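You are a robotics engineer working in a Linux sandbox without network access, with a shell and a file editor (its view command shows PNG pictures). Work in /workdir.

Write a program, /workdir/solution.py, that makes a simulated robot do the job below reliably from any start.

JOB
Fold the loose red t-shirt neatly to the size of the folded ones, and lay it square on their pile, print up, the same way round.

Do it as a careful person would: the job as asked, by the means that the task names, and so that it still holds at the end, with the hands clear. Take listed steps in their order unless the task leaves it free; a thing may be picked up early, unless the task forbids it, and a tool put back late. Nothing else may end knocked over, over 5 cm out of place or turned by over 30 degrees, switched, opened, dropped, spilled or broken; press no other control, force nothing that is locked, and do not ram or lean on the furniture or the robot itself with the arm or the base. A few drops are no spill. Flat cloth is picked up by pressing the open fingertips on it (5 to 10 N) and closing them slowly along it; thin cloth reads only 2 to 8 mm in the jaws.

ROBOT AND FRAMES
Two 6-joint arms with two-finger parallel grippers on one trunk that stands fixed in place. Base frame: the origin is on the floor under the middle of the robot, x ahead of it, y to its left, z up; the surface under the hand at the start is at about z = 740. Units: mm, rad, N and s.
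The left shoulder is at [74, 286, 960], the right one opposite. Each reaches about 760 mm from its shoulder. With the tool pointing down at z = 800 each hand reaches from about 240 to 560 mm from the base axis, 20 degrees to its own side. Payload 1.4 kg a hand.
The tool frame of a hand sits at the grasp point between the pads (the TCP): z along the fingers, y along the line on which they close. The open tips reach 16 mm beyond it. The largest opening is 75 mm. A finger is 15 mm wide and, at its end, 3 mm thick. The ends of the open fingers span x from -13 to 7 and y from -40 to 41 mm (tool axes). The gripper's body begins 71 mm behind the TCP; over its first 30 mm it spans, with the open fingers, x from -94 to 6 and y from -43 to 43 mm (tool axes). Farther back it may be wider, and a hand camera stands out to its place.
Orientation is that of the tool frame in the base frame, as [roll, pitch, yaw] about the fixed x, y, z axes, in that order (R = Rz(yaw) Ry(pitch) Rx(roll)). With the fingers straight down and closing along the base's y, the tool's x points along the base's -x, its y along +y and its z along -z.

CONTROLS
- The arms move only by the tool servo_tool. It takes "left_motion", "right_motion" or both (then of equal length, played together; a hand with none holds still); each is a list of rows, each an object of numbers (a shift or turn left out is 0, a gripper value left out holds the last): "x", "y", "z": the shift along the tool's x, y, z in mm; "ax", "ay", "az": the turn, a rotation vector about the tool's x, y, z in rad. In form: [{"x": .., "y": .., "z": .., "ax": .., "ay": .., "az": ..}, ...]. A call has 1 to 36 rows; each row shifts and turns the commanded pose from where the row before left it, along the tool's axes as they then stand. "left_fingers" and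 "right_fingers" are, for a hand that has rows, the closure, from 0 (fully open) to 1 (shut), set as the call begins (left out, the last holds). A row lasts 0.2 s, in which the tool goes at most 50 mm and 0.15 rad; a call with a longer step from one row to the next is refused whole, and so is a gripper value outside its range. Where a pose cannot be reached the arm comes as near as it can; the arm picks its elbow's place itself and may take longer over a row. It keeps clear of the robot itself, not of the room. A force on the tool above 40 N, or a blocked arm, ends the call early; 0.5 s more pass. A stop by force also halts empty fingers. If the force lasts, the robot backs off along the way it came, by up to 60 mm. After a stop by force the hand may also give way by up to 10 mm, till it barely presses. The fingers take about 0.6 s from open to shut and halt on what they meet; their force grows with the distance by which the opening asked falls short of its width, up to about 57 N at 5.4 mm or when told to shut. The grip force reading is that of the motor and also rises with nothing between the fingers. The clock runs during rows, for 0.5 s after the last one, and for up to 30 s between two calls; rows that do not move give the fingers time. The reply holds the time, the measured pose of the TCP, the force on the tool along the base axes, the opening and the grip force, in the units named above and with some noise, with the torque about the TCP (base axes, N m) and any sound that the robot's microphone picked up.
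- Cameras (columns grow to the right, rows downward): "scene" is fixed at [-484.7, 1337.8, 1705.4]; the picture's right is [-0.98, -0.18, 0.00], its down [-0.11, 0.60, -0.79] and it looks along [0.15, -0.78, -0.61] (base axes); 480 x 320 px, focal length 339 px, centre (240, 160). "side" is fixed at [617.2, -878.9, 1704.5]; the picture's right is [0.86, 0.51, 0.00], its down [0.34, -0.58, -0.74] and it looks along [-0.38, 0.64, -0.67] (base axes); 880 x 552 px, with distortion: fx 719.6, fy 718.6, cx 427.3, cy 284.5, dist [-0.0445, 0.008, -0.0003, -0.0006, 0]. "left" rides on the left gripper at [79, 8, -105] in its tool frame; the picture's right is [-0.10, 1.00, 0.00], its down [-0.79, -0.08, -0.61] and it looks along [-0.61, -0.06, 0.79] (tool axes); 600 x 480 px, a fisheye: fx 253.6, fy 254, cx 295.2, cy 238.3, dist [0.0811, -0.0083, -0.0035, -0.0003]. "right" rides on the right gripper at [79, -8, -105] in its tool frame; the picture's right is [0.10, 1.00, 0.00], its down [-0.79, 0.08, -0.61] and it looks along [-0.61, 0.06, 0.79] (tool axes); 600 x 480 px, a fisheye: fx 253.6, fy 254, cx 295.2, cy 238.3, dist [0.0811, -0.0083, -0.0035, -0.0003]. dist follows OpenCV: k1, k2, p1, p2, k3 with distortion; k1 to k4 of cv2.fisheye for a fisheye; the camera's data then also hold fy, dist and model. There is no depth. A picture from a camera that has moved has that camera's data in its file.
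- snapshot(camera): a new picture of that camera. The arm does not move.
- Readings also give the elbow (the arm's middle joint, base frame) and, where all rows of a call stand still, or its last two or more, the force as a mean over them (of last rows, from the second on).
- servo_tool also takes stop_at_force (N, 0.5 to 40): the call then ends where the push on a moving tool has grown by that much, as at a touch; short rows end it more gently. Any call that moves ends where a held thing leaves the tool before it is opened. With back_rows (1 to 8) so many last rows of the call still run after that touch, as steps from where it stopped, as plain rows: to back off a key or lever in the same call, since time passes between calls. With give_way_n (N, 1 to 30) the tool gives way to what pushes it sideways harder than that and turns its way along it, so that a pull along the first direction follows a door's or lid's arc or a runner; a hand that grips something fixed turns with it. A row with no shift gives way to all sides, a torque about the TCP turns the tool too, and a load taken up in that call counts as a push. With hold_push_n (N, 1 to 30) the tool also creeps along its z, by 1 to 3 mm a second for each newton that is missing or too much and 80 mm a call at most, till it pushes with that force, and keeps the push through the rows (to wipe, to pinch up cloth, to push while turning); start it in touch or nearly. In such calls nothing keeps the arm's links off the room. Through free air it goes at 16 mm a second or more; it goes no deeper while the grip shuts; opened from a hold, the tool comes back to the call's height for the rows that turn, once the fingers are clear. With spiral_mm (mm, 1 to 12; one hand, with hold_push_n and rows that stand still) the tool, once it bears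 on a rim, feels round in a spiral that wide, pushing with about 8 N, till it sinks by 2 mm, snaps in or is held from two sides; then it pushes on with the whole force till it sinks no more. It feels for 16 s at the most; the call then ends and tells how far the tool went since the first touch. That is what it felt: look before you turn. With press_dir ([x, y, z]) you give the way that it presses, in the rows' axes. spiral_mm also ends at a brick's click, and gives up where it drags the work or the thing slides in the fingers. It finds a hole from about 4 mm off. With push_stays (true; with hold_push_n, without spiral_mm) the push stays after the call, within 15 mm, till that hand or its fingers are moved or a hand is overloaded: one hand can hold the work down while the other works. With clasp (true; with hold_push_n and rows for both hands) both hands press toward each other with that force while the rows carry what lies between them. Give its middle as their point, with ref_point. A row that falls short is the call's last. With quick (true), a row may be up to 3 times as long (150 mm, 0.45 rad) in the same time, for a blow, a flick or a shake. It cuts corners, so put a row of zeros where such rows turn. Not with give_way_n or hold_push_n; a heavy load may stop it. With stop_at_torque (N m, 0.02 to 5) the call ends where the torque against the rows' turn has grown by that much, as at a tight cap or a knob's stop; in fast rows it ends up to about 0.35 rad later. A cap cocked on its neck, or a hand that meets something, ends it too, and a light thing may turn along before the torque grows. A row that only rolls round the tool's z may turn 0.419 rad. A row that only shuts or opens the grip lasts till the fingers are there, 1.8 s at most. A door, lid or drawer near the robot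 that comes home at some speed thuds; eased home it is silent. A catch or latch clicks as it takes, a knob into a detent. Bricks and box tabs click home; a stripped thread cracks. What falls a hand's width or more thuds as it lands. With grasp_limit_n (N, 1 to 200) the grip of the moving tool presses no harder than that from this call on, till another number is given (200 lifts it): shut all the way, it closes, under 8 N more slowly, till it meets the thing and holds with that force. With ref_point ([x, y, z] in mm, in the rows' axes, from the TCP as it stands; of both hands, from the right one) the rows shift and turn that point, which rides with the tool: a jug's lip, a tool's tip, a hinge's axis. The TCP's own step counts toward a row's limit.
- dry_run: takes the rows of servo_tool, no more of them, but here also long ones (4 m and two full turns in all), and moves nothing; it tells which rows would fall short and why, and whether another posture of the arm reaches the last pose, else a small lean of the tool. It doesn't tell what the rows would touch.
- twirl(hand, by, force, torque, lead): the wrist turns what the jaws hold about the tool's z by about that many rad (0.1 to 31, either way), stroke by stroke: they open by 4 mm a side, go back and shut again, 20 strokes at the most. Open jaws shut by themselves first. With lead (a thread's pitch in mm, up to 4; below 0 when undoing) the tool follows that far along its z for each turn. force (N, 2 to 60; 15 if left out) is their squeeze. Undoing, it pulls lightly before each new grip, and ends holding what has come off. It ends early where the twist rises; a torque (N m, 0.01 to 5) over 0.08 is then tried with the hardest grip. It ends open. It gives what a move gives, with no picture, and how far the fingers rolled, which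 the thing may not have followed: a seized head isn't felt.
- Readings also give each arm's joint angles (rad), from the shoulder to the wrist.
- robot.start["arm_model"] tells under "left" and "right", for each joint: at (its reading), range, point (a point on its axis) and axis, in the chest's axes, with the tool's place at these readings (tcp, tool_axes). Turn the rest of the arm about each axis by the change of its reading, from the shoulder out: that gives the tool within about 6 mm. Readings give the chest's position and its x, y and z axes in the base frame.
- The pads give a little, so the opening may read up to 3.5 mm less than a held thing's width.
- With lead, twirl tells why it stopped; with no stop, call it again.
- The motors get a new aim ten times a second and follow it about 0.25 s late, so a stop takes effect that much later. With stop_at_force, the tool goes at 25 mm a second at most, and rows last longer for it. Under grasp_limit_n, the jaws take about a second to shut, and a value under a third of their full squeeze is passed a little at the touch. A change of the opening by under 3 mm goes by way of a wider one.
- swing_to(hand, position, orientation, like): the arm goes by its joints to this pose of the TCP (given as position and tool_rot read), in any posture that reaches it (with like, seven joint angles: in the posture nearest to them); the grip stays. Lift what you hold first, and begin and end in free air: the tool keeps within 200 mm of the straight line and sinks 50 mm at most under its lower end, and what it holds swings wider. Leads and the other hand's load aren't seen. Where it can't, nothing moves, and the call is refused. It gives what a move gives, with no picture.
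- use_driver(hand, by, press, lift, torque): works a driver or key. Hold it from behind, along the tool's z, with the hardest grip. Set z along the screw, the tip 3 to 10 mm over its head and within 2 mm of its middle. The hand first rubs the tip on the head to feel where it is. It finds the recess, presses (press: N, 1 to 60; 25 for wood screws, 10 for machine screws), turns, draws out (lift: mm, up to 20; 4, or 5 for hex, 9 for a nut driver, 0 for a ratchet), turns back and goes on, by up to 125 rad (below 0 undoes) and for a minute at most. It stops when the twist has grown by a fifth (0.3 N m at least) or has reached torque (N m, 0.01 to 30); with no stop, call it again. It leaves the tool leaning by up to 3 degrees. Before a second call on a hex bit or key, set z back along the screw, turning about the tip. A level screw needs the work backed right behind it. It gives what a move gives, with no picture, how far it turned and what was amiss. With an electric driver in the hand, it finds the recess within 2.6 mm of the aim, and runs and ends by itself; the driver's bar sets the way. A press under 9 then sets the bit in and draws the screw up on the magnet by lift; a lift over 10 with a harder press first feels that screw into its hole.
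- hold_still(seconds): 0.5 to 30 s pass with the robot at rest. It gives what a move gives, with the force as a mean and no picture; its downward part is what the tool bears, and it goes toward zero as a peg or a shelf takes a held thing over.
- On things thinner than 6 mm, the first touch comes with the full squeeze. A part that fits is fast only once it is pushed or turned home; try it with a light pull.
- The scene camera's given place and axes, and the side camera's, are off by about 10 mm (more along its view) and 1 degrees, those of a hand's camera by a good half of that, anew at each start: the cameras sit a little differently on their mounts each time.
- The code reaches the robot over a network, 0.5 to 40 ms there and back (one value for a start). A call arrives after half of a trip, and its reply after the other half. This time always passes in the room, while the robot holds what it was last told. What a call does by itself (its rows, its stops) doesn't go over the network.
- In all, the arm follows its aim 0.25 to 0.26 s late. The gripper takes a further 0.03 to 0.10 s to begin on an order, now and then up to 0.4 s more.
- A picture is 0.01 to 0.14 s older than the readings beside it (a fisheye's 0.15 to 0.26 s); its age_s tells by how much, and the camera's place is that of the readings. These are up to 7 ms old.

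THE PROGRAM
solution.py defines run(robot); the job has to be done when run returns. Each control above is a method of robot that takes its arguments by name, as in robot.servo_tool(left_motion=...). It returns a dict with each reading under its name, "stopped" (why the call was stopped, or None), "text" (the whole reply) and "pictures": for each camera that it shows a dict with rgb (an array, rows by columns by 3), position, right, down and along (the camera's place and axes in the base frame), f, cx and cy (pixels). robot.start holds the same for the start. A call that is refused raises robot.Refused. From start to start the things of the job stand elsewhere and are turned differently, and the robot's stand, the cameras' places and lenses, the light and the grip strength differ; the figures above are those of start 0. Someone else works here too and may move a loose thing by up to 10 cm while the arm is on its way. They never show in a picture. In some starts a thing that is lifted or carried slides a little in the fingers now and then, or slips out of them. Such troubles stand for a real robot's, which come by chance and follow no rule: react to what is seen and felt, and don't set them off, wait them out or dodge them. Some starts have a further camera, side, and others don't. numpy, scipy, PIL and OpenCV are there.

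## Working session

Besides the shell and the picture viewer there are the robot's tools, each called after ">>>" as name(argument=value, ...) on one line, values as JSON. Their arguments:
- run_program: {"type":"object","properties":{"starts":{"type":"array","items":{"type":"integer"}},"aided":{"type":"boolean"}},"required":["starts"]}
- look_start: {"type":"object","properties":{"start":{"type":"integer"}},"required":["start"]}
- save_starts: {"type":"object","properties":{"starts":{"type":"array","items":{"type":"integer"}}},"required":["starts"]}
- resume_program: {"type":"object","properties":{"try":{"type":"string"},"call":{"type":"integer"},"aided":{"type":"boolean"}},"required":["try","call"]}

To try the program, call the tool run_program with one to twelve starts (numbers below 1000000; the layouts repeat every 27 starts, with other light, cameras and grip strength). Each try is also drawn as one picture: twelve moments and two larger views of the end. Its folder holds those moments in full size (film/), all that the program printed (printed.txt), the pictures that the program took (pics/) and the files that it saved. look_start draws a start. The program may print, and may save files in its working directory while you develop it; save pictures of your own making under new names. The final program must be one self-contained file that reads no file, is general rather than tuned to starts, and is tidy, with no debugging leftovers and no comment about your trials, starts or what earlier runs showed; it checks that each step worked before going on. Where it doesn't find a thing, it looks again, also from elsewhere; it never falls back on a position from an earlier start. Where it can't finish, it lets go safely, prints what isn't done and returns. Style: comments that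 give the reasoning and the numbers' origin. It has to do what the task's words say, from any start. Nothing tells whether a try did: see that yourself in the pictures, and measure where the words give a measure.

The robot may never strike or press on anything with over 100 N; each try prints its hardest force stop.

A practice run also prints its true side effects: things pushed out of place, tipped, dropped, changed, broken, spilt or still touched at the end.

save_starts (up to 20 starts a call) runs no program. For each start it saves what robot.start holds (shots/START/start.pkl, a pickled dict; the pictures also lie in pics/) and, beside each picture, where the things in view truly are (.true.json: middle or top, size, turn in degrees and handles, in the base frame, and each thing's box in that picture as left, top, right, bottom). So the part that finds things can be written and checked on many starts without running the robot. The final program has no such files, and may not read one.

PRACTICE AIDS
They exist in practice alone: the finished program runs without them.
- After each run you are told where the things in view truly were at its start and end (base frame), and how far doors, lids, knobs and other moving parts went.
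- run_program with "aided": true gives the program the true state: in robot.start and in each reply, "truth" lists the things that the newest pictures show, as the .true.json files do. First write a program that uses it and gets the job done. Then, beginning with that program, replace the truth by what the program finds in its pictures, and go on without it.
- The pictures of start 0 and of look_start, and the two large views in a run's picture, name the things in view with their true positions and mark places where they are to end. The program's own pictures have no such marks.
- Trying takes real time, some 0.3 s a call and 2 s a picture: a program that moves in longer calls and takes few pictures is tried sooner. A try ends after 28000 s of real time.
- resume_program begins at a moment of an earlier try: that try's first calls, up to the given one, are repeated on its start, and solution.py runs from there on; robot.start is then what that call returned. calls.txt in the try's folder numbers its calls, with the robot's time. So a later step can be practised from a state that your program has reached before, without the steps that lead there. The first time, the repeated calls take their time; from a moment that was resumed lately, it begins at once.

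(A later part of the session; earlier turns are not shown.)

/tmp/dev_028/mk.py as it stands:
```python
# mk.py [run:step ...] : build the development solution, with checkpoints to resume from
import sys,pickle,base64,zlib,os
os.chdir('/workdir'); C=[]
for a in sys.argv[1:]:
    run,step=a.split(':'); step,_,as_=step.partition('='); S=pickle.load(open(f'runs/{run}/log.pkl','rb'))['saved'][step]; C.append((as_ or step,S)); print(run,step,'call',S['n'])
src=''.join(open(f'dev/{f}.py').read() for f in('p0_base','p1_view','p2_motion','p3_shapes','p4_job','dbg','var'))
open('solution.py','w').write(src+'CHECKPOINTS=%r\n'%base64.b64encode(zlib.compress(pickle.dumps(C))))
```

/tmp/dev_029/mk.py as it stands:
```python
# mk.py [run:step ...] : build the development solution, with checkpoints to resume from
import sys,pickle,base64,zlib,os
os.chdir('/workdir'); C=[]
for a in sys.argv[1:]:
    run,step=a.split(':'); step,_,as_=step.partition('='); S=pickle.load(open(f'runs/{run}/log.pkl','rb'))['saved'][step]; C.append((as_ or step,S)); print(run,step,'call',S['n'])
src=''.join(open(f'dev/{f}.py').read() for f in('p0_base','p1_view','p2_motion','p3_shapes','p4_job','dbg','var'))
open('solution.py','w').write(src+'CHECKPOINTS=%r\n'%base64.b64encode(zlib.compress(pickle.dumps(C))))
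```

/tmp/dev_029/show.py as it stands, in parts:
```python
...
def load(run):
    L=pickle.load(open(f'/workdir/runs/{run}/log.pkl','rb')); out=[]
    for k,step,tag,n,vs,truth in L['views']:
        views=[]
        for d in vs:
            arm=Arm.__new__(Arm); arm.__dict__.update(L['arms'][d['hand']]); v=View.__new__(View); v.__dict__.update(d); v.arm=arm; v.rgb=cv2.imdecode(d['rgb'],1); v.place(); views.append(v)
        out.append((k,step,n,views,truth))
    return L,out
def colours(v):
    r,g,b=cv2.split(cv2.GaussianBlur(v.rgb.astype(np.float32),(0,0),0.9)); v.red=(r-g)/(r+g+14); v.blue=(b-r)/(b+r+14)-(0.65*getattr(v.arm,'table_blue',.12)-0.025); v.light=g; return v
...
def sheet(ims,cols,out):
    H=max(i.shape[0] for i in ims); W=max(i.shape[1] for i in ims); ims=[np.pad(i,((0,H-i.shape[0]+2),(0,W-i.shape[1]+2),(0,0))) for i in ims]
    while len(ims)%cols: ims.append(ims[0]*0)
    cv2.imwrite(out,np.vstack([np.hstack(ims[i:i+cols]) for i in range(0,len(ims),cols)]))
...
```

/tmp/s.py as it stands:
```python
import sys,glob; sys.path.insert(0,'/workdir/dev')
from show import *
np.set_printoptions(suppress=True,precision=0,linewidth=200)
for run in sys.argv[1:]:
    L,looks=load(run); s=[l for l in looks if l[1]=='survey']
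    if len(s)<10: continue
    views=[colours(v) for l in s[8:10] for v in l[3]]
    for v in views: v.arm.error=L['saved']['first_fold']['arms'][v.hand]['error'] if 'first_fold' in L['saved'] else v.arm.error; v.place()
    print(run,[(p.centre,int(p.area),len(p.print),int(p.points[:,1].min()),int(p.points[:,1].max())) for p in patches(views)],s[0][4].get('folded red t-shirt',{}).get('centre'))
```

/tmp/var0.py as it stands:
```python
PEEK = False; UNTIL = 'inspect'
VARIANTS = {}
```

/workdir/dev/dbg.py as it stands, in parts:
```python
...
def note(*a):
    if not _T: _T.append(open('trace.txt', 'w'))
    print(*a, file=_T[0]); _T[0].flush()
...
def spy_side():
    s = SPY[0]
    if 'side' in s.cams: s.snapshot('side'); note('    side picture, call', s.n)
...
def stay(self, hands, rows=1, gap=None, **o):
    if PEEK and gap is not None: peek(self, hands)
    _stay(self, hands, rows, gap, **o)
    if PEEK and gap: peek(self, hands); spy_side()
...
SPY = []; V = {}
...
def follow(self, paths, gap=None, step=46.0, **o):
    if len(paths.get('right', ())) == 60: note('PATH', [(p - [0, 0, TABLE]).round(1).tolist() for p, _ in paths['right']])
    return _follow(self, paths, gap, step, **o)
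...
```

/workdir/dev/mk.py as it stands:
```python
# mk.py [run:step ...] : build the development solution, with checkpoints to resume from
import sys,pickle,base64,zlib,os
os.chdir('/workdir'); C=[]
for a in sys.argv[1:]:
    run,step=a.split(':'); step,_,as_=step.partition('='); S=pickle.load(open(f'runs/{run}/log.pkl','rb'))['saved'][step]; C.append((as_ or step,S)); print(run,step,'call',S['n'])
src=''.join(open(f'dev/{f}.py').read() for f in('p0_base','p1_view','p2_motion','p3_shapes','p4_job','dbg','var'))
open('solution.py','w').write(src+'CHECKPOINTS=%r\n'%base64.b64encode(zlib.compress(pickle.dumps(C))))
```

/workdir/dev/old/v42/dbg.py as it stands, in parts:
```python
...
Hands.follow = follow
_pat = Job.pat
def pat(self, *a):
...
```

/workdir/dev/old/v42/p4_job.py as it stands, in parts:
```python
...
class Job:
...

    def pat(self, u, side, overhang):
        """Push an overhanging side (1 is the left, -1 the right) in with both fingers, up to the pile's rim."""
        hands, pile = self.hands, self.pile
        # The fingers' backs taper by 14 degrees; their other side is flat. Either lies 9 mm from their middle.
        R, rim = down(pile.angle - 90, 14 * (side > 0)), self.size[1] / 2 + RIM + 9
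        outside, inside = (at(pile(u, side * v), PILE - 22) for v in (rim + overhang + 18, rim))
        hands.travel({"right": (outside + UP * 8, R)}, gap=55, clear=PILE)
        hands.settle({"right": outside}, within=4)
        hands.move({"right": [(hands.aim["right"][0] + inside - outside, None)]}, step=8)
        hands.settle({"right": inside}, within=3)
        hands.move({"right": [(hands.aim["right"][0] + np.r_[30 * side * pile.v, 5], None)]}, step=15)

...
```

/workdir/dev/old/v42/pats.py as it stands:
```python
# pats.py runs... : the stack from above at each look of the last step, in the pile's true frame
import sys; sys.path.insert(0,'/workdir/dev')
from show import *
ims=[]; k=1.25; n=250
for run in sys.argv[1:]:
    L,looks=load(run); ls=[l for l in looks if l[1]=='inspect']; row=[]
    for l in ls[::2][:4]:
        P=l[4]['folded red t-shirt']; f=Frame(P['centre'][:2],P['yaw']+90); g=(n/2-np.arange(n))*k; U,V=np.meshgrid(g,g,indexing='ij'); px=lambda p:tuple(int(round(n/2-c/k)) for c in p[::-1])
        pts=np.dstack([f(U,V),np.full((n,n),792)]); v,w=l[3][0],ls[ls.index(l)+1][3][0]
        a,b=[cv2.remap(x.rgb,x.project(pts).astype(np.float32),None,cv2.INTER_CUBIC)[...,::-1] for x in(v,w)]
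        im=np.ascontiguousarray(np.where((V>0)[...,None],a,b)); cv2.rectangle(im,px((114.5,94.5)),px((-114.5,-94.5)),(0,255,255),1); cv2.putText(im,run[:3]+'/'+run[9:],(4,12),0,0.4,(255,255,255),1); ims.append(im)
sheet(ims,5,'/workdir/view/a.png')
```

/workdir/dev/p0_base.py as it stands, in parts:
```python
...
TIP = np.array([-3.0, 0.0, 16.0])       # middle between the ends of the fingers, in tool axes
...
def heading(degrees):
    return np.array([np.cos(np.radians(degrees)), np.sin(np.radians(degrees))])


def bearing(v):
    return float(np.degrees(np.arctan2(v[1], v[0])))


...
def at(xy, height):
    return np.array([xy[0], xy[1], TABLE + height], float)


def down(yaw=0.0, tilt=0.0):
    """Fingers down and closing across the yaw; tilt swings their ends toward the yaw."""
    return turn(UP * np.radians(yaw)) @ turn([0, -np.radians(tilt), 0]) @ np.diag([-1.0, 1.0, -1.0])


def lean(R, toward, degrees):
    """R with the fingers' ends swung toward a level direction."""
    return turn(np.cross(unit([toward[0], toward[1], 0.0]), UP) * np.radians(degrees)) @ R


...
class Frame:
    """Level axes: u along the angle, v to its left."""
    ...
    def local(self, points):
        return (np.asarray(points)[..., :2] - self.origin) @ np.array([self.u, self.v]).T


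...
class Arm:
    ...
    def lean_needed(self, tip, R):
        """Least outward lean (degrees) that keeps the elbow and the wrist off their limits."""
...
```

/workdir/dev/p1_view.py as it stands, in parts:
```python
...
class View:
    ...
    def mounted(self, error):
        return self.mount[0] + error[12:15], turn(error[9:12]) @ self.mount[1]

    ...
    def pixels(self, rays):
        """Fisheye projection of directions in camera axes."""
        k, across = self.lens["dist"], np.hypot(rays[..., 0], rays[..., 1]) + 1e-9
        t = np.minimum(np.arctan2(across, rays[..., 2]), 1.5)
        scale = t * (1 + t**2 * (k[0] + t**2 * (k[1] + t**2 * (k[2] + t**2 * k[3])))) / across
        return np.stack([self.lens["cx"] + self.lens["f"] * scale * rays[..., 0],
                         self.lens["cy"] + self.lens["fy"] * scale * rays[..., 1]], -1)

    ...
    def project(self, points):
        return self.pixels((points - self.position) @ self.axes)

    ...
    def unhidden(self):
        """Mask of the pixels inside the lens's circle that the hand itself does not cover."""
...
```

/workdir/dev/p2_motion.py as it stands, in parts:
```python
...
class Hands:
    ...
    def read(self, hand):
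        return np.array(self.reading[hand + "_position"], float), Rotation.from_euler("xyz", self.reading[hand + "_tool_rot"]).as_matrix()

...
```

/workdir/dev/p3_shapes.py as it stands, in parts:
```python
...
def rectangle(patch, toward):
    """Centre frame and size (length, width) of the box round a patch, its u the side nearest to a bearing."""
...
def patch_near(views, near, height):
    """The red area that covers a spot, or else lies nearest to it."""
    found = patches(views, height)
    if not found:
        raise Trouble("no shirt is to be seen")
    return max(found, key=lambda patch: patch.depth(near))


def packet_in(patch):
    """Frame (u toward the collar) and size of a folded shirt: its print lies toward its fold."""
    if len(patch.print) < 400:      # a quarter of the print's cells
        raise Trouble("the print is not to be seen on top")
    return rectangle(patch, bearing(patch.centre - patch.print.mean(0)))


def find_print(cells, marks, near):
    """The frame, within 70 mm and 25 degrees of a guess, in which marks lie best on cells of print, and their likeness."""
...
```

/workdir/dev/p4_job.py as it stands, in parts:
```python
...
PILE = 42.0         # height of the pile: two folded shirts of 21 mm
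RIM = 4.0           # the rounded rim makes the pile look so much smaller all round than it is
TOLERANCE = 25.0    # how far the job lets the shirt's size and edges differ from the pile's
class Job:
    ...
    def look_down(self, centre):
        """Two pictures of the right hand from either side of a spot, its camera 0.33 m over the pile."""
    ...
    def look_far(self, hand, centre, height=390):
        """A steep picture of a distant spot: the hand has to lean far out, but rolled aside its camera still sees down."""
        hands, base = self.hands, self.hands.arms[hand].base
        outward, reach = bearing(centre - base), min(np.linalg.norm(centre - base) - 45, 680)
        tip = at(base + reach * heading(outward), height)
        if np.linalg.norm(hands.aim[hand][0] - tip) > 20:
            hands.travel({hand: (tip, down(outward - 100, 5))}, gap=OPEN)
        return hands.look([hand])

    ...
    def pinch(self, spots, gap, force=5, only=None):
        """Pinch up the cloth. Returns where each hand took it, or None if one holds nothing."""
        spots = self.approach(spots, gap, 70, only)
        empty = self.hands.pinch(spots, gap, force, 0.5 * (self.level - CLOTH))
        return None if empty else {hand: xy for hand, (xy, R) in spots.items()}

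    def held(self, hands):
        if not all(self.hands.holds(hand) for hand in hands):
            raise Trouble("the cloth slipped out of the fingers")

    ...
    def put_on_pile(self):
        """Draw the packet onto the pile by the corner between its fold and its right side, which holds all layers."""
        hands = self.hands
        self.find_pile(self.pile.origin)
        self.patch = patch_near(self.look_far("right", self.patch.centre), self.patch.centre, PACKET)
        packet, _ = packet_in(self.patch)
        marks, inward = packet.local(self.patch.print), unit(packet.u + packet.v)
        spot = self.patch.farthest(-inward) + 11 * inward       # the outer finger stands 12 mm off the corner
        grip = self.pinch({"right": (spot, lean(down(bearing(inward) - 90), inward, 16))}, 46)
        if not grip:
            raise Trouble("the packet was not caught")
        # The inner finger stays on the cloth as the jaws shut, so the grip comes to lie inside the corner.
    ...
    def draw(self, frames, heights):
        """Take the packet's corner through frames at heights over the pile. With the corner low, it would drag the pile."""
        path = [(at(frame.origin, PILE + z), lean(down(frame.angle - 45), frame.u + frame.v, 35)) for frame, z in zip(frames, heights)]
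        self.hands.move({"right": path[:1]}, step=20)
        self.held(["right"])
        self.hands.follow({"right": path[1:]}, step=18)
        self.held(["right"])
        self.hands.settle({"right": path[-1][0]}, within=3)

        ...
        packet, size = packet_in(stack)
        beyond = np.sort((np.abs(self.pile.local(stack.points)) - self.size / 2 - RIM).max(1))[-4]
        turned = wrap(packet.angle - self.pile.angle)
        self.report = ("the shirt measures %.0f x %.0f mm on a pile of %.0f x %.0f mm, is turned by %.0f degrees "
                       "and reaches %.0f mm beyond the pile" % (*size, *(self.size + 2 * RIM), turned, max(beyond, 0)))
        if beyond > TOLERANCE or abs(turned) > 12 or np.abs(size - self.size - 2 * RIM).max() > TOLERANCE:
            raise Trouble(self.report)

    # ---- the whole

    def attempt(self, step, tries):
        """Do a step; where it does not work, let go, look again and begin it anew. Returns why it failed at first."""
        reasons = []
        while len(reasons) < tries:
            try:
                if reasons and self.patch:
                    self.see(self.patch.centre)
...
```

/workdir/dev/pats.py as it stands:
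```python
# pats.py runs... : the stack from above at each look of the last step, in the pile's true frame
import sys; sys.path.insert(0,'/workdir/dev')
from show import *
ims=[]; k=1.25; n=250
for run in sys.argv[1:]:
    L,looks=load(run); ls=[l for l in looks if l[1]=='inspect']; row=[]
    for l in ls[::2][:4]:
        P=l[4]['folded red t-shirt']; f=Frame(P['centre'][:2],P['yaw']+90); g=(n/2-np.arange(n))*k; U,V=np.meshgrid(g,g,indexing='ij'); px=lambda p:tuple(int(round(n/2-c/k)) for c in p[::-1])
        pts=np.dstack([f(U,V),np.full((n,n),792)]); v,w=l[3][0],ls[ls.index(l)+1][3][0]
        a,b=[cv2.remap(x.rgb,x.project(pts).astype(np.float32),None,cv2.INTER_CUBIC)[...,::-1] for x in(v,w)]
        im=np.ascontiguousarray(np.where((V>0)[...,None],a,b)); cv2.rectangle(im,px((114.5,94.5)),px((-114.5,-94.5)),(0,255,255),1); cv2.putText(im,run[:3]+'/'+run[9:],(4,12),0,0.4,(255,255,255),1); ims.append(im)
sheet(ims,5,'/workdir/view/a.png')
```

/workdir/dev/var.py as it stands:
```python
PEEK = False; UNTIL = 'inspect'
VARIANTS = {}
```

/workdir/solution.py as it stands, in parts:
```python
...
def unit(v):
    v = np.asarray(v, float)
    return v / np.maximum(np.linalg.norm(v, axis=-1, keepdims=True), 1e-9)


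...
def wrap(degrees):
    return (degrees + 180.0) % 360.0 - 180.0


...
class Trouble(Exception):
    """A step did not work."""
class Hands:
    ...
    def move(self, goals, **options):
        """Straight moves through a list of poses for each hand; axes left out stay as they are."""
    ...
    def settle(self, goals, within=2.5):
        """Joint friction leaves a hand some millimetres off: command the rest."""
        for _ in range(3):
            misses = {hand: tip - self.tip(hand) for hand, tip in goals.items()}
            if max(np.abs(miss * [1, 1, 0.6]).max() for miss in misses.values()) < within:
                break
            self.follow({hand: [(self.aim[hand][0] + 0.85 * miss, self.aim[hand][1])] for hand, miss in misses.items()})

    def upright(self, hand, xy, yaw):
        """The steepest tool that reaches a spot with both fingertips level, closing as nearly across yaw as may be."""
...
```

```bash
cd /workdir && cat > /tmp/t.py <<'E'
import sys; sys.path.insert(0,'/workdir/dev')
from show import *
L,looks=load('037_start14')
M={}
def chk(hand,c,rad,h,z,back,roll,tilt):
    v=[x for l in looks for x in l[3] if x.hand==hand and x.gap>70][-1]; m=M.setdefault(hand,v.unhidden()); a=v.arm; c=np.array(c,float)
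    out=bearing(c-a.base); d=np.linalg.norm(c-a.base); P=np.array([at(c+[x,y],h) for x in(-rad-10,0,rad+10) for y in(-rad,0,rad)])
    tip=at(a.base+min(d-back,680)*heading(out),z); R=down(out+roll,tilt); l=a.lean_needed(tip,R)
    R=lean(R,tip[:2]-a.base,l); pos,ax=v.mounted(a.error); cam=tip-R@TIP+R@pos; px=v.pixels((P-cam)@(R@ax)).astype(int)
    ok=[0<=x<600 and 0<=y<480 and m[y,x] for x,y in px]
    return round(np.degrees(np.arctan2(np.linalg.norm(c-cam[:2]),cam[2]-740-h))),int(sum(ok)),int(np.hypot(*(px-[295,238]).T).max()),int(px[:,1].min())
for z in (390,340,300):
  for back in (45,80):
    for roll,tilt in ((-100,5),(-100,-10),(-110,0),(-85,-10)):
        print(z,back,roll,tilt,[chk('right',p,140,20,z,back,roll,tilt) for p in ((610,20),(660,40),(605,70),(570,0))],[chk('left',np.array(p)+[20,40],110,62,z,back,roll,tilt) for p in ((412,-532),(430,-400),(362,-294))])
E
python3 /tmp/t.py
```

```text
390 45 -100 5 [(19, 8, 314, 22), (21, 7, 337, 39), (20, 8, 320, 22), (18, 8, 298, 11)] [(37, 9, 256, 66), (26, 9, 285, 91), (19, 8, 270, 72)]
390 45 -100 -10 [(18, 8, 269, 60), (21, 7, 303, 68), (20, 8, 281, 60), (17, 8, 254, 56)] [(38, 7, 218, 108), (28, 7, 257, 121), (18, 7, 231, 106)]
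390 45 -110 0 [(17, 8, 274, 72), (19, 7, 297, 91), (18, 8, 280, 73), (15, 9, 261, 58)] [(35, 8, 219, 104), (25, 7, 246, 130), (16, 8, 232, 109)]
390 45 -85 -10 [(21, 6, 307, 3), (23, 6, 340, -1), (22, 6, 320, 0), (19, 8, 283, 8)] [(41, 9, 251, 63), (30, 8, 295, 62), (21, 8, 264, 57)]
390 80 -100 5 [(21, 8, 292, 7), (23, 8, 311, 21), (22, 8, 297, 8), (20, 8, 282, 1)] [(37, 9, 256, 66), (26, 9, 285, 91), (21, 9, 254, 49)]
390 80 -100 -10 [(21, 9, 241, 54), (23, 8, 266, 60), (21, 8, 247, 53), (19, 8, 230, 51)] [(38, 7, 218, 108), (28, 7, 257, 121), (21, 8, 207, 92)]
390 80 -110 0 [(19, 9, 256, 53), (21, 8, 269, 67), (20, 9, 260, 54), (18, 9, 247, 44)] [(35, 8, 219, 104), (25, 7, 246, 130), (19, 8, 217, 87)]
390 80 -85 -10 [(23, 8, 274, 10), (26, 7, 304, 4), (24, 9, 281, 7), (22, 8, 253, 15)] [(41, 9, 251, 63), (30, 8, 295, 62), (23, 8, 235, 54)]
340 45 -100 5 [(20, 8, 304, 2), (22, 7, 323, 16), (20, 7, 309, 1), (18, 8, 292, -3)] [(39, 9, 248, 43), (28, 8, 275, 65), (20, 9, 265, 51)]
340 45 -100 -10 [(19, 8, 259, 46), (21, 8, 284, 51), (20, 8, 263, 45), (17, 8, 242, 43)] [(40, 8, 201, 87), (29, 7, 236, 98), (18, 8, 219, 87)]
340 45 -110 0 [(17, 8, 267, 49), (19, 8, 284, 66), (18, 8, 271, 50), (15, 8, 256, 38)] [(37, 9, 215, 79), (26, 8, 238, 107), (17, 8, 230, 89)]
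340 45 -85 -10 [(22, 7, 285, -1), (25, 6, 321, -9), (23, 6, 298, -6), (19, 8, 266, 4)] [(43, 8, 230, 54), (32, 8, 273, 49), (22, 8, 250, 46)]
340 80 -100 5 [(22, 8, 284, -9), (24, 8, 300, 1), (23, 8, 288, -10), (20, 8, 277, -14)] [(39, 9, 248, 43), (28, 8, 275, 65), (22, 9, 252, 30)]
340 80 -100 -10 [(21, 8, 235, 41), (24, 8, 254, 46), (22, 8, 239, 40), (19, 8, 223, 38)] [(40, 8, 201, 87), (29, 7, 236, 98), (21, 8, 201, 73)]
340 80 -110 0 [(19, 8, 251, 32), (22, 8, 263, 47), (20, 8, 255, 32), (18, 9, 246, 24)] [(37, 9, 215, 79), (26, 8, 238, 107), (19, 9, 220, 66)]
340 80 -85 -10 [(24, 8, 256, 7), (27, 7, 281, 0), (25, 8, 261, 4), (22, 9, 240, 12)] [(43, 8, 230, 54), (32, 8, 273, 49), (25, 9, 224, 45)]
300 45 -100 5 [(21, 8, 302, -10), (23, 7, 319, 1), (21, 8, 306, -11), (19, 8, 291, -17)] [(42, 9, 246, 26), (30, 8, 270, 47), (20, 8, 263, 33)]
300 45 -100 -10 [(19, 8, 251, 35), (22, 7, 277, 39), (20, 8, 256, 32), (17, 8, 238, 32)] [(42, 8, 197, 73), (30, 8, 229, 82), (19, 8, 218, 73)]
300 45 -110 0 [(18, 8, 268, 35), (20, 8, 283, 50), (19, 8, 272, 34), (16, 8, 259, 24)] [(39, 8, 216, 60), (27, 7, 236, 87), (17, 8, 230, 71)]
300 45 -85 -10 [(23, 7, 278, -6), (25, 7, 305, -14), (24, 7, 283, -10), (20, 8, 261, -1)] [(45, 8, 216, 46), (34, 8, 256, 38), (22, 9, 241, 36)]
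300 80 -100 5 [(23, 8, 284, -20), (25, 8, 294, -13), (24, 8, 289, -22), (21, 8, 278, -26)] [(42, 9, 246, 26), (30, 8, 270, 47), (23, 9, 253, 13)]
300 80 -100 -10 [(21, 8, 231, 31), (24, 8, 247, 34), (22, 8, 235, 29), (19, 9, 223, 28)] [(42, 8, 197, 73), (30, 8, 229, 82), (21, 9, 202, 58)]
300 80 -110 0 [(20, 9, 255, 18), (22, 8, 261, 30), (21, 8, 257, 18), (18, 9, 250, 6)] [(39, 8, 216, 60), (27, 7, 236, 87), (20, 9, 224, 47)]
300 80 -85 -10 [(24, 9, 247, 4), (28, 7, 272, -4), (26, 7, 255, 0), (22, 8, 235, 9)] [(45, 8, 216, 46), (34, 8, 256, 38), (25, 8, 219, 36)]
```

```bash
cd /workdir && sed -i 's/min(np.linalg.norm(centre - base) - 45, 680)/min(np.linalg.norm(centre - base) - 105, 680)/; s/down(outward - 100, 5)/down(outward - 108, 2)/' dev/p4_job.py && python3 dev/mk.py 033_start38:put_on_pile
```

```text
033_start38 put_on_pile call 142
```

>>> resume_program(try="033_start38", call=142, aided=true)

```text
start 38: the program ran to its end; ended at 249 s after 49 calls; force stops 0; side effects: none; picture: runs/043_start38/film.png
truly, at the start (base frame, mm): red t-shirt middle [535.0, 58.0, 744.0], its own corners (two of the hem, then the upper outer ends) [[394.0, 291.0, 756.0], [483.0, -28.0, 749.0], [568.0, -207.0, 743.0], [611.0, 82.0, 749.0]], the middle of its top edge [723.0, 11.0, 742.0], 82% lying open; red tape gun middle [455.0, 486.0, 769.0], turned 0.0 degrees
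truly, at the end (base frame, mm): red t-shirt middle [593.0, -354.0, 793.0], its own corners (two of the hem, then the upper outer ends) [[700.0, -374.0, 790.0], [673.0, -422.0, 796.0], [644.0, -319.0, 798.0], [606.0, -399.0, 792.0]], the middle of its top edge [680.0, -398.0, 796.0], 26% lying open; folded red t-shirt middle [577.0, -364.0, 771.0], turned -117.0 degrees; folded red t-shirt middle [592.0, -351.0, 750.0], turned -109.0 degrees; red tape gun middle [455.0, 486.0, 769.0], turned 0.0 degrees
FAILED inspect Trouble('the shirt measures 229 x 201 mm on a pile of 223 x 190 mm, is turned by -12 degrees and reaches 31 mm beyond the pile')
the shirt measures 229 x 201 mm on a pile of 223 x 190 mm, is turned by -12 degrees and reaches 31 mm beyond the pile
```

```bash
cd /workdir; sed -n '/== put_on/,$p' runs/043_start38/trace.txt | cut -c1-200; cat > dev/trk.py <<'E'
# trk.py runs... : the looks of the transfer in the pile's frame
import sys; sys.path.insert(0,'/workdir/dev')
from show import *
ims=[]; k=1.6; n=240
for run in sys.argv[1:]:
    L,looks=load(run); ls=[l for l in looks if l[1] in('put_on_pile','inspect')]; P=ls[0][4]['folded red t-shirt']; pile=Frame(P['centre'][:2],P['yaw']+90)
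    g=(n/2-np.arange(n))*k; U,V=np.meshgrid(g,g,indexing='ij'); px=lambda p:tuple(int(round(n/2-c/k)) for c in p[::-1])
    for i,l in enumerate(ls[2:-1]):
        if i==1: continue
        v=l[3][0]; T=l[4]['red t-shirt']; f,h=(Frame(T['centre'][:2],0),760) if i==0 else (Frame(pile(20,20),pile.angle),802)
        im=cv2.remap(v.rgb,v.project(np.dstack([f(U,V),np.full((n,n),h)])).astype(np.float32),None,cv2.INTER_CUBIC)[...,::-1].copy()
        if i: cv2.rectangle(im,px((94.5,74.5)),px((-134.5,-114.5)),(0,255,255),1)
        for c in T['corners']: cv2.circle(im,px(f.local(np.array(c))),2,(0,255,0),1)
        cv2.putText(im,run[:3]+'/'+run[9:],(4,12),0,0.4,(255,255,255),1); ims.append(im)
sheet(ims,5,'/workdir/view/a.png')
E
python3 dev/trk.py 043_start38
```

```text
== put_on_pile after call 142
143 t=178.4 r=   4 put_on_pile.find_pile.look_down.travel | r n7 [ 584 -331  254] off[-7 -1 -1] F[-3 -1 -2] g74.8 
145 t=183.0 r=  14 put_on_pile.find_pile.look_down.travel | r n18 [ 584 -370  259] off[-4 -4  4] F[-1  0 -1] g74.8 
    packet_in@find_pile  [ 580. -348.] -14.9 [215.  181.5]
147 t=186.5 r=  22 put_on_pile.look_far.travel | r n12 [510 -25 392] off[-5 -7  2] F[-1 -2 -1] g74.8 
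    packet_in@put_on_pile  [612.  45.] 6.4 [214.7 186.9]
149 t=189.0 r=  28 put_on_pile.pinch.approach.travel | r n7 [519 -51  76] off[-8 -3  1] F[-2 -1  1] g46.8 
    drift@approach [527.4 -47.5] [-6.1 -2.7]
151 t=190.6 r=  33 put_on_pile.pinch.pinch.touch.travel | r n2 [517 -51  30] off[-4 -1  6] F[-2 -1  0] g46.8 
152 t=191.4 r=  44 put_on_pile.pinch.pinch.touch.settle | r n1 [515 -53  17] off[-9 -3  1] F[-2 -1  1] g46.8 
153 t=192.1 r=  54 put_on_pile.pinch.pinch.touch.settle | r n1 [524 -50  22] off[-5 -3  3] F[-2 -1  0] g46.8 
154 t=192.8 r=  64 put_on_pile.pinch.pinch.touch.settle | r n1 [525 -49  23] off[-3 -2  4] F[0 0 1] g46.8 
155 t=194.9 r=  94 put_on_pile.pinch.pinch.touch.stay.stay | r n8 [523 -48   7] off[ -4   0 -11] F[-3 -2  4] g46.8 
156 t=197.7 r= 141 put_on_pile.pinch.pinch.stay.stay | r n1 [537 -36   6] off[ 10  11 -12] F[-2 -1  4] g6.4 
157 t=198.4 r= 155 put_on_pile.pinch.pinch.lift_off | r n1 [534 -38   8] off[ 7 10 -9] F[1 0 1] g6.4 
158 t=200.1 r= 186 put_on_pile.draw | r n3 [524 -45  59] off[ -7  -7 -13] F[ 2  1 -1] g5.9 
PATH [[534.6, -40.8, 72.0], [540.7, -46.2, 72.0], [548.5, -52.4, 72.0], [557.4, -58.6, 72.0], [567.0, -64.6, 72.0], [576.8, -69.9, 72.0], [586.5, -74.6, 72.0], [595.8, -78.7, 72.0], [604.4, -82.3, 72.
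159 t=208.1 r= 336 put_on_pile.draw | r n36 [ 562 -391   88] off[ -6  -7 -10] F[ 1 -2 -1] g5.5 
160 t=209.2 r= 359 put_on_pile.draw | r n3 [ 544 -369   65] off[ -2 -11   5] F[1 0 2] g5.3 
161 t=209.9 r= 374 put_on_pile.draw.settle | r n1 [ 545 -361   59] off[ -3 -12   3] F[ 1 -1  1] g5.3 
162 t=214.3 r= 457 put_on_pile.find_packet.find_packet.look_far.travel | l n18 [ 509 -202  396] off[-5  5  6] F[-3  4 -2] g74.3 
    find_print@find_packet  [ 639. -373.] -38.9 0.96
    PACKET [63. -9.] -24.0 grip [-81. -50.]
    PACKET true corners [[-51.0, -9.0], [128.0, -77.0], [171.0, 99.0], [-14.0, 135.0]] mean [58. 37.] neck [150.  16.] pile [577.0, -364.0, 771.0] -117.0
    side picture, call 164
165 t=216.2 r= 502 put_on_pile.draw | r n4 [ 528 -350   93] off[ -8  -7 -10] F[ 0  0 -1] g5.3 
166 t=217.6 r= 528 put_on_pile.draw | r n4 [ 513 -339   63] off[-1 -5  3] F[0 1 1] g5.3 
167 t=218.3 r= 542 put_on_pile.draw.settle | r n1 [ 514 -337   60] off[-2 -8  3] F[-1  0  1] g5.3 
168 t=219.1 r= 555 put_on_pile.draw.settle | r n1 [ 513 -336   59] off[ -3 -10   2] F[ 1 -1  0] g5.3 
    find_print@find_packet  [ 606. -348.] -39.9 0.95
    PACKET [25.  7.] -25.0 grip [-79. -51.]
    PACKET true corners [[-89.0, -0.0], [98.0, -72.0], [145.0, 84.0], [-40.0, 141.0]] mean [29. 38.] neck [116.  11.] pile [577.0, -364.0, 771.0] -117.0
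    side picture, call 170
171 t=220.8 r= 600 put_on_pile.draw | r n3 [ 511 -350   89] off[ -8  -3 -13] F[ 1  0 -1] g5.3 
172 t=222.1 r= 620 put_on_pile.draw | r n4 [ 501 -373   61] off[-4 -4  1] F[0 0 1] g5.3 
173 t=222.8 r= 631 put_on_pile.draw.settle | r n1 [ 503 -371   60] off[-5 -6  1] F[ 1 -1  0] g5.3 
    find_print@find_packet  [ 594. -363.] -26.9 0.85
    PACKET [ 17. -11.] -12.0 grip [-78. -49.]
    PACKET true corners [[-82.0, -36.0], [104.0, -70.0], [130.0, 97.0], [-70.0, 120.0]] mean [21. 28.] neck [110.  15.] pile [577.0, -364.0, 771.0] -117.0
    side picture, call 175
176 t=224.6 r= 656 put_on_pile.draw | r n3 [ 500 -384   89] off[ -8  -3 -13] F[-1  1  0] g5.3 
177 t=225.9 r= 671 put_on_pile.draw | r n4 [ 501 -401   62] off[-3 -4  2] F[ 0  0 -1] g5.3 
178 t=226.6 r= 681 put_on_pile.draw.settle | r n1 [ 502 -400   60] off[-5 -7  2] F[-1  0  2] g5.3 
179 t=227.5 r= 689 put_on_pile.stay.stay | r n1 [ 502 -400   59] off[-5 -7  1] F[0 1 0] g36.3 
180 t=228.3 r= 695 put_on_pile | r n1 [ 479 -410   76] off[ -5  -5 -12] F[2 0 0] g36.3 
    side picture, call 181
    {'back': 800.0, 'level': 20.0, 'shirt': ([585.0, -182.0], -91.8), 'strip': ([493.0, 33.0], 183.5), 'width': 190.8, 'pile': ([580.0, -348.0], -14.9), 'size': [215.0, 181.5], 'free': [-235.0, 423.0]
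    TRUTH ('own_corners', [[700.0, -374.0, 790.0], [673.0, -422.0, 796.0], [644.0, -319.0, 798.0], [606.0, -399.0, 792.0]]) ('neck', [680.0, -398.0, 796.0]) ('top_z', 821.0) ('corners', [[480.0, -407.
== inspect after call 181
182 t=231.9 r= 703 inspect.travel | l n15 [378 221 299] off[-2  0  0] F[ 1 -1  1] g74.3 
183 t=235.8 r= 708 inspect.look_down.travel | r n17 [ 583 -338  250] off[-8 -8 -4] F[-2  1 -1] g75.0 
185 t=240.4 r= 714 inspect.look_down.travel | r n18 [ 583 -374  255] off[-5 -7  0] F[ 2 -1  0] g75.0 
    packet_in@inspect  [ 588. -355.] -26.8 [228.7 201.5]
    TROUBLE the shirt measures 229 x 201 mm on a pile of 223 x 190 mm, is turned by -12 degrees and reaches 31 mm beyond the pile
187 t=243.8 r= 720 let_go.stay.stay | l n1 [375 221 299] off[-5  0 -1] F[0 0 1] g34.0 
188 t=247.1 r= 724 let_go.stay.stay | r n1 [ 579 -373  253] off[-8 -6 -2] F[-1  0 -1] g30.0 
189 t=248.0 r= 726 let_go | l n2 [377 292 297] off[-3  2 -2] F[ 0 -1  0] g30.0 
190 t=248.9 r= 727 let_go | r n2 [ 579 -442  256] off[-8 -6  1] F[-2  0  0] g30.0 
    side picture, call 191
FAILED Trouble('the shirt measures 229 x 201 mm on a pile of 223 x 190 mm, is turned by -12 degrees and reaches 31 mm beyond the pile')
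    result the shirt measures 229 x 201 mm on a pile of 223 x 190 mm, is turned by -12 degrees and reaches 31 mm beyond the pile
```

View /workdir/view/a.png

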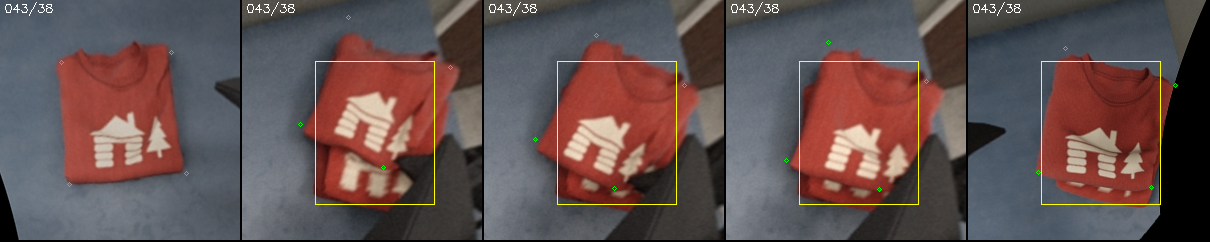

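```bash
cd /workdir && cat > dev/tprint.py <<'E'
import sys; sys.path.insert(0,'/workdir/dev')
from show import *
np.set_printoptions(suppress=True,precision=0,linewidth=220)
def fr(T,toward):
    c=np.array(T['corners'])[:,:2]; m=c.mean(0); l=Frame(m,toward).local(c); o=np.argsort(np.arctan2(l[:,1],l[:,0])); c=c[o]
    e=[bearing(c[1]-c[0]),bearing(c[2]-c[3]),bearing(c[3]-c[0])-90,bearing(c[2]-c[1])-90]
    return Frame(m,np.mean(e)),np.array(e)
for run in sys.argv[1:]:
    L,looks=load(run); ls=[l for l in looks if l[1] in('put_on_pile','inspect')]
    top=patch_near([colours(ls[2][3][0])],ls[2][4]['red t-shirt']['centre'],20); pk,size=packet_in(top); marks=pk.local(top.print); t,e=fr(ls[2][4]['red t-shirt'],0)
    print(run,'table',pk.origin,'%.1f'%pk.angle,size,'true',t.origin,'%.1f'%t.angle,e,'print centre',marks.mean(0))
    for l in ls[4:]:
        v=colours(l[3][0]); t,e=fr(l[4]['red t-shirt'],l[4]['folded red t-shirt']['yaw']+90)
        for h in (62,):
            f,k=find_print(patch_near([v],t.origin,h).print,marks,t); print('  ',v.hand,h,'err',t.local(f.origin),'%.1f'%(f.angle-t.angle),'like %.2f'%k,'true %.1f'%t.angle,e, 'cam',v.position)
E
python3 dev/tprint.py 043_start38; grep PATH runs/043_start38/trace.txt | python3 -c "
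import sys,numpy as np
p=np.array(eval(sys.stdin.read().split('PATH')[1])); print(p[::3].round().tolist())"; grep PATH runs/041_start38/trace.txt | python3 -c "
import sys,numpy as np
p=np.array(eval(sys.stdin.read().split('PATH')[1])); print(p[::3].round().tolist())"
```

```text
043_start38 table [612.  45.] 6.4 [215. 187.] true [606.  40.] 5.2 [7. 4. 5. 5.] print centre [-44.  -7.]
   left 62 err [  5. -16.] 4.0 like 0.96 true -42.0 [-48. -38. -41. -41.] cam [ 501.  -76. 1216.]
   left 62 err [ -5. -14.] 4.0 like 0.95 true -45.4 [-48. -44. -46. -44.] cam [ 501.  -76. 1217.]
   left 62 err [ -3. -19.] 8.0 like 0.85 true -34.5 [-37. -34. -31. -36.] cam [ 501.  -76. 1217.]
   right 62 err [-6.  8.] 3.0 like 0.97 true -26.8 [-27. -26. -21. -33.] cam [ 499. -405. 1085.]
   right 62 err [ -8. -65.] -25.0 like 0.47 true -26.8 [-27. -26. -21. -33.] cam [ 498. -297. 1083.]
[[535.0, -41.0, 72.0], [557.0, -59.0, 72.0], [586.0, -75.0, 72.0], [612.0, -86.0, 72.0], [632.0, -94.0, 72.0], [648.0, -103.0, 72.0], [659.0, -115.0, 72.0], [669.0, -129.0, 72.0], [678.0, -147.0, 72.0], [687.0, -168.0, 72.0], [696.0, -192.0, 72.0], [704.0, -218.0, 72.0], [712.0, -247.0, 72.0], [718.0, -278.0, 80.0], [723.0, -309.0, 96.0], [725.0, -341.0, 107.0], [721.0, -371.0, 108.0], [707.0, -399.0, 108.0], [674.0, -419.0, 109.0], [604.0, -409.0, 108.0]]
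[[534.0, -37.0, 72.0], [552.0, -52.0, 72.0], [575.0, -67.0, 72.0], [595.0, -78.0, 72.0], [610.0, -89.0, 72.0], [622.0, -100.0, 72.0], [631.0, -112.0, 72.0], [638.0, -128.0, 72.0], [644.0, -147.0, 72.0], [648.0, -168.0, 78.0], [652.0, -193.0, 91.0], [655.0, -220.0, 105.0], [657.0, -250.0, 107.0], [658.0, -281.0, 108.0], [655.0, -313.0, 108.0], [649.0, -345.0, 109.0], [638.0, -376.0, 109.0], [617.0, -402.0, 110.0], [583.0, -419.0, 109.0], [530.0, -415.0, 106.0]]
```

```bash
cd /workdir && mkdir -p dev/old/v43 && cp dev/p*.py dev/dbg.py dev/old/v43/ && cp dev/old/v42/p[0-5]_*.py dev/old/v42/dbg.py dev/ && python3 - <<'E'
p='dev/p4_job.py'; s=open(p).read()
a=s.index("    def pat(self, u, side, overhang):"); b=s.index("    # ---- the whole")
new='''    def tug(self, side, overhangs):
        """Draw the packet to a side (1 is the left, -1 the right) by its edge there.

        overhangs: how far its other edge stands out, 65 mm to either side of the middle (fold's end first)."""
        hands, pile, half = self.hands, self.pile, self.size[1] / 2 + RIM
        shift, slope = overhangs.mean() - (self.width / 2 - half), np.diff(overhangs)[0] / 130
        # Pulled off its middle, a plate turns as it slides; the packet's radius of gyration is about 70 mm.
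        u = np.clip(70**2 * slope / max(shift, 5), -55, 55)
        edge, outward = self.width - half - overhangs.mean() - slope * u, side * pile.v
        spot = pile(u, side * (edge - 12))          # the outer finger stands 10 mm off the edge
        R = hands.upright("right", spot, pile.angle)
        if hands.pinch({"right": (spot, lean(R, -outward, 6))}, 44, 5, PILE + 7):
            raise Trouble("the packet's side was not caught")
        # Pushed or drawn flat, the packet takes the pile along; with its side lifted it slides on it.
        start, way = hands.tip("right")[:2], (shift + slope * u + 5) * outward - slope * self.width / 2 * pile.u
        R = lean(R, -outward, 25)
        path = [(at(start + share * way, PILE + z), R) for share, z in ((0, 62), (0.5, 62), (1, 18))]
        self.lay_down(path, outward)

    def lay_down(self, path, outward):
        """Draw the packet along a path that ends on the pile, and leave it there."""
        hands = self.hands
        hands.move({"right": path[:1]}, step=20)
        self.held(["right"])
        hands.follow({"right": path[1:]}, step=18)
        self.held(["right"])
        hands.settle({"right": path[-1][0]}, within=3)
        hands.stay(["right"], gap=36)
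        hands.move({"right": [(hands.aim["right"][0] + np.r_[25 * outward, 30], None)]})

    def square_up(self):
        """Measure from above how the shirt lies on the pile, and draw it into place where it overhangs."""
        for tugs in range(3):
            stack = patch_near(self.look_down(self.pile.origin), self.pile.origin, PILE + 12)
            u, v = self.pile.local(stack.points).T
            over = {side: np.array([np.median(side * v[(np.abs(u - end) < 15) & (side * v > 40)]) for end in (-65, 65)])
                    - self.size[1] / 2 - RIM for side in (1, -1)}
            side = max(over, key=lambda side: over[side].max())
            # The pile's own edge shows on the other side; where that falls short, the pile has moved along.
            if tugs == 2 or (over[side] + np.minimum(over[-side], 0)).max() < 14:
                break
            self.tug(-side, over[side])
        packet, size = packet_in(stack)
        beyond = np.sort((np.abs(np.c_[u, v]) - self.size / 2 - RIM).max(1))[-4]
        turned = wrap(packet.angle - self.pile.angle)
        self.report = ("the shirt measures %.0f x %.0f mm on a pile of %.0f x %.0f mm, is turned by %.0f degrees "
                       "and reaches %.0f mm beyond the pile" % (*size, *(self.size + 2 * RIM), turned, max(beyond, 0)))
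        if beyond > TOLERANCE or abs(turned) > 12 or np.abs(size - self.size - 2 * RIM).max() > TOLERANCE:
            raise Trouble(self.report)

'''
s=s[:a]+new+s[b:]
a=s.index('''        hands.move({"right": path[:1]}, step=20)'''); b=s.index("    def tug(")
s=s[:a]+"        self.lay_down(path, -unit(self.pile.u + self.pile.v))\n\n"+s[b:]
s=s.replace('''holds all layers."""
        hands = self.hands
''','''holds all layers."""
''')
open(p,'w').write(s)
p='dev/dbg.py'; s=open(p).read()
s=s[:s.index("_pat = Job.pat")]+'''def truly(tag):
    T = SPY[0].truth; S, P = T.get('red t-shirt'), T.get('folded red t-shirt')
    if S and P:
        f = Frame(P['centre'][:2], P['yaw'] + 90); c = f.local(np.array(S['corners'])); l = c - c.mean(0)
        note('    ' + tag, 'corners', c[np.argsort(np.arctan2(l[:, 1], l[:, 0]))].round().tolist(), 'neck', f.local(np.array(S['neck'])).round(), 'top', S['top_z'], 'pile', P['centre'], P['yaw'])
    else: note('    ' + tag)
_tug = Job.tug
def tug(self, *a):
    truly('TUG %s %s' % (a[0], a[1].round())); _tug(self, *a); spy_side()
Job.tug = tug
_sq = Job.square_up
def square_up(self):
    try: _sq(self)
    finally: truly('END')
Job.inspect = square_up
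'''
open(p,'w').write(s)
E
sed -i 's/ls\[::2\]\[:4\]/ls[::2][:8]/' dev/pats.py
cp /tmp/var0.py dev/var.py && cat >> dev/var.py <<'E'
_tr = trailing
def trailing(start, goal): return _tr(start, Frame(goal.origin + 3 * goal.u + 8 * goal.v, goal.angle + 8))
def inspect2(self):
    with suppress(Trouble): square_up(self)
    note('deliberate'); w = self.width; half = self.size[1] / 2 + RIM
    hands, pile = self.hands, self.pile; spot = pile(50, -(w / 2 - 12)); R = hands.upright('right', spot, pile.angle)
    hands.pinch({'right': (spot, lean(R, pile.v, 6))}, 44, 5, PILE + 7); start = hands.tip('right')[:2]; way = -27 * pile.v - 12 * pile.u
    self.lay_down([(at(start + share * way, PILE + z), lean(R, pile.v, 25)) for share, z in ((0, 62), (0.5, 62), (1, 18))], -pile.v)
    square_up(self)
Job.inspect = inspect2
E
python3 dev/mk.py 033_start38:put_on_pile; python3 -c "import ast;ast.parse(open('/workdir/solution.py').read())"; grep -n "def put_on_pile" -A24 dev/p4_job.py | tail -8
```

```text
033_start38 put_on_pile call 142
424-        heights = PILE + np.interp(to_go, (0, 25, 130, 330, 400), (18, 63, 68, 65, 30))
425-        path = [(at(frame.origin, z), lean(down(frame.angle - 45), frame.u + frame.v, 35)) for frame, z in zip(frames, heights)]
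426-        self.lay_down(path, -unit(self.pile.u + self.pile.v))
427-
428-    def tug(self, side, overhangs):
429-        """Draw the packet to a side (1 is the left, -1 the right) by its edge there.
430-
431-        overhangs: how far its other edge stands out, 65 mm to either side of the middle (fold's end first)."""
```

>>> resume_program(try="033_start38", call=142, aided=true)

```text
start 38: the program ran to its end; ended at 231 s after 35 calls; force stops 0; side effects: none; picture: runs/044_start38/film.png
truly, at the start (base frame, mm): red t-shirt middle [535.0, 58.0, 744.0], its own corners (two of the hem, then the upper outer ends) [[394.0, 291.0, 756.0], [483.0, -28.0, 749.0], [568.0, -207.0, 743.0], [611.0, 82.0, 749.0]], the middle of its top edge [723.0, 11.0, 742.0], 82% lying open; red tape gun middle [455.0, 486.0, 769.0], turned 0.0 degrees
truly, at the end (base frame, mm): red t-shirt middle [569.0, -320.0, 791.0], its own corners (two of the hem, then the upper outer ends) [[675.0, -286.0, 793.0], [673.0, -337.0, 798.0], [599.0, -268.0, 799.0], [605.0, -354.0, 791.0]], the middle of its top edge [670.0, -323.0, 799.0], 26% lying open; folded red t-shirt middle [584.0, -347.0, 771.0], turned -103.0 degrees; folded red t-shirt middle [594.0, -349.0, 750.0], turned -106.0 degrees; red tape gun middle [455.0, 486.0, 769.0], turned 0.0 degrees
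FAILED inspect Trouble('the cloth slipped out of the fingers')
the shirt measures 218 x 211 mm on a pile of 223 x 190 mm, is turned by 9 degrees and reaches 32 mm beyond the pile
```

```bash
cd /workdir; sed -n '/== inspect/,$p' runs/044_start38/trace.txt | cut -c1-220; python3 dev/pats.py 044_start38
```

```text
== inspect after call 161
162 t=211.2 r= 229 inspect2.square_up.square_up.look_down.travel | r n16 [ 581 -337  252] off[-9 -6 -3] F[-3  0 -2] g75.0 
164 t=215.8 r= 234 inspect2.square_up.square_up.look_down.travel | r n18 [ 579 -372  253] off[-8 -5 -2] F[-2  1 -1] g75.0 
    packet_in@square_up  [ 575. -334.] -5.6 [217.8 211. ]
    TROUBLE the shirt measures 218 x 211 mm on a pile of 223 x 190 mm, is turned by 9 degrees and reaches 32 mm beyond the pile
    END corners [[-96.0, -83.0], [91.0, -58.0], [64.0, 119.0], [-129.0, 89.0]] neck [78. 42.] top 812.0 pile [584.0, -349.0, 771.0] -104.0
deliberate
166 t=218.9 r= 240 inspect2.pinch.touch.travel | r n9 [ 602 -444   69] off[-5 -3  3] F[-2  0  0] g44.0 
167 t=219.7 r= 245 inspect2.pinch.touch.settle | r n1 [ 603 -444   57] off[-9 -5 -4] F[-3  0  0] g44.0 
168 t=220.4 r= 252 inspect2.pinch.touch.settle | r n1 [ 608 -443   65] off[-8 -6 -1] F[-2  0  0] g44.0 
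169 t=222.5 r= 267 inspect2.pinch.touch.stay.stay | r n8 [ 617 -444   44] off[  1  -7 -22] F[-1  1  0] g44.0 
170 t=225.2 r= 291 inspect2.pinch.stay.stay | r n1 [ 620 -444   44] off[  5  -7 -22] F[-3  0  1] g0.0 
171 t=226.0 r= 294 inspect2.pinch.lift_off | r n1 [ 616 -443   56] off[ 1 -6  1] F[-2  0  0] g0.0 
172 t=227.1 r= 296 inspect2.lay_down | r n3 [ 618 -440   92] off[  2   2 -12] F[0 0 0] g0.0 
    TROUBLE the cloth slipped out of the fingers
173 t=228.0 r= 296 let_go.stay.stay | l n1 [376 221 297] off[-4  1 -3] F[1 0 1] g29.5 
174 t=228.9 r= 297 let_go.stay.stay | r n1 [ 617 -442   93] off[  1   1 -11] F[2 0 1] g30.0 
175 t=229.9 r= 298 let_go | l n2 [377 292 297] off[-3  2 -2] F[1 0 1] g29.5 
176 t=230.9 r= 300 let_go | r n2 [ 614 -512  114] off[ -2   1 -16] F[ 1 -1  0] g30.0 
    side picture, call 177
FAILED Trouble('the cloth slipped out of the fingers')
    result the shirt measures 218 x 211 mm on a pile of 223 x 190 mm, is turned by 9 degrees and reaches 32 mm beyond the pile
```

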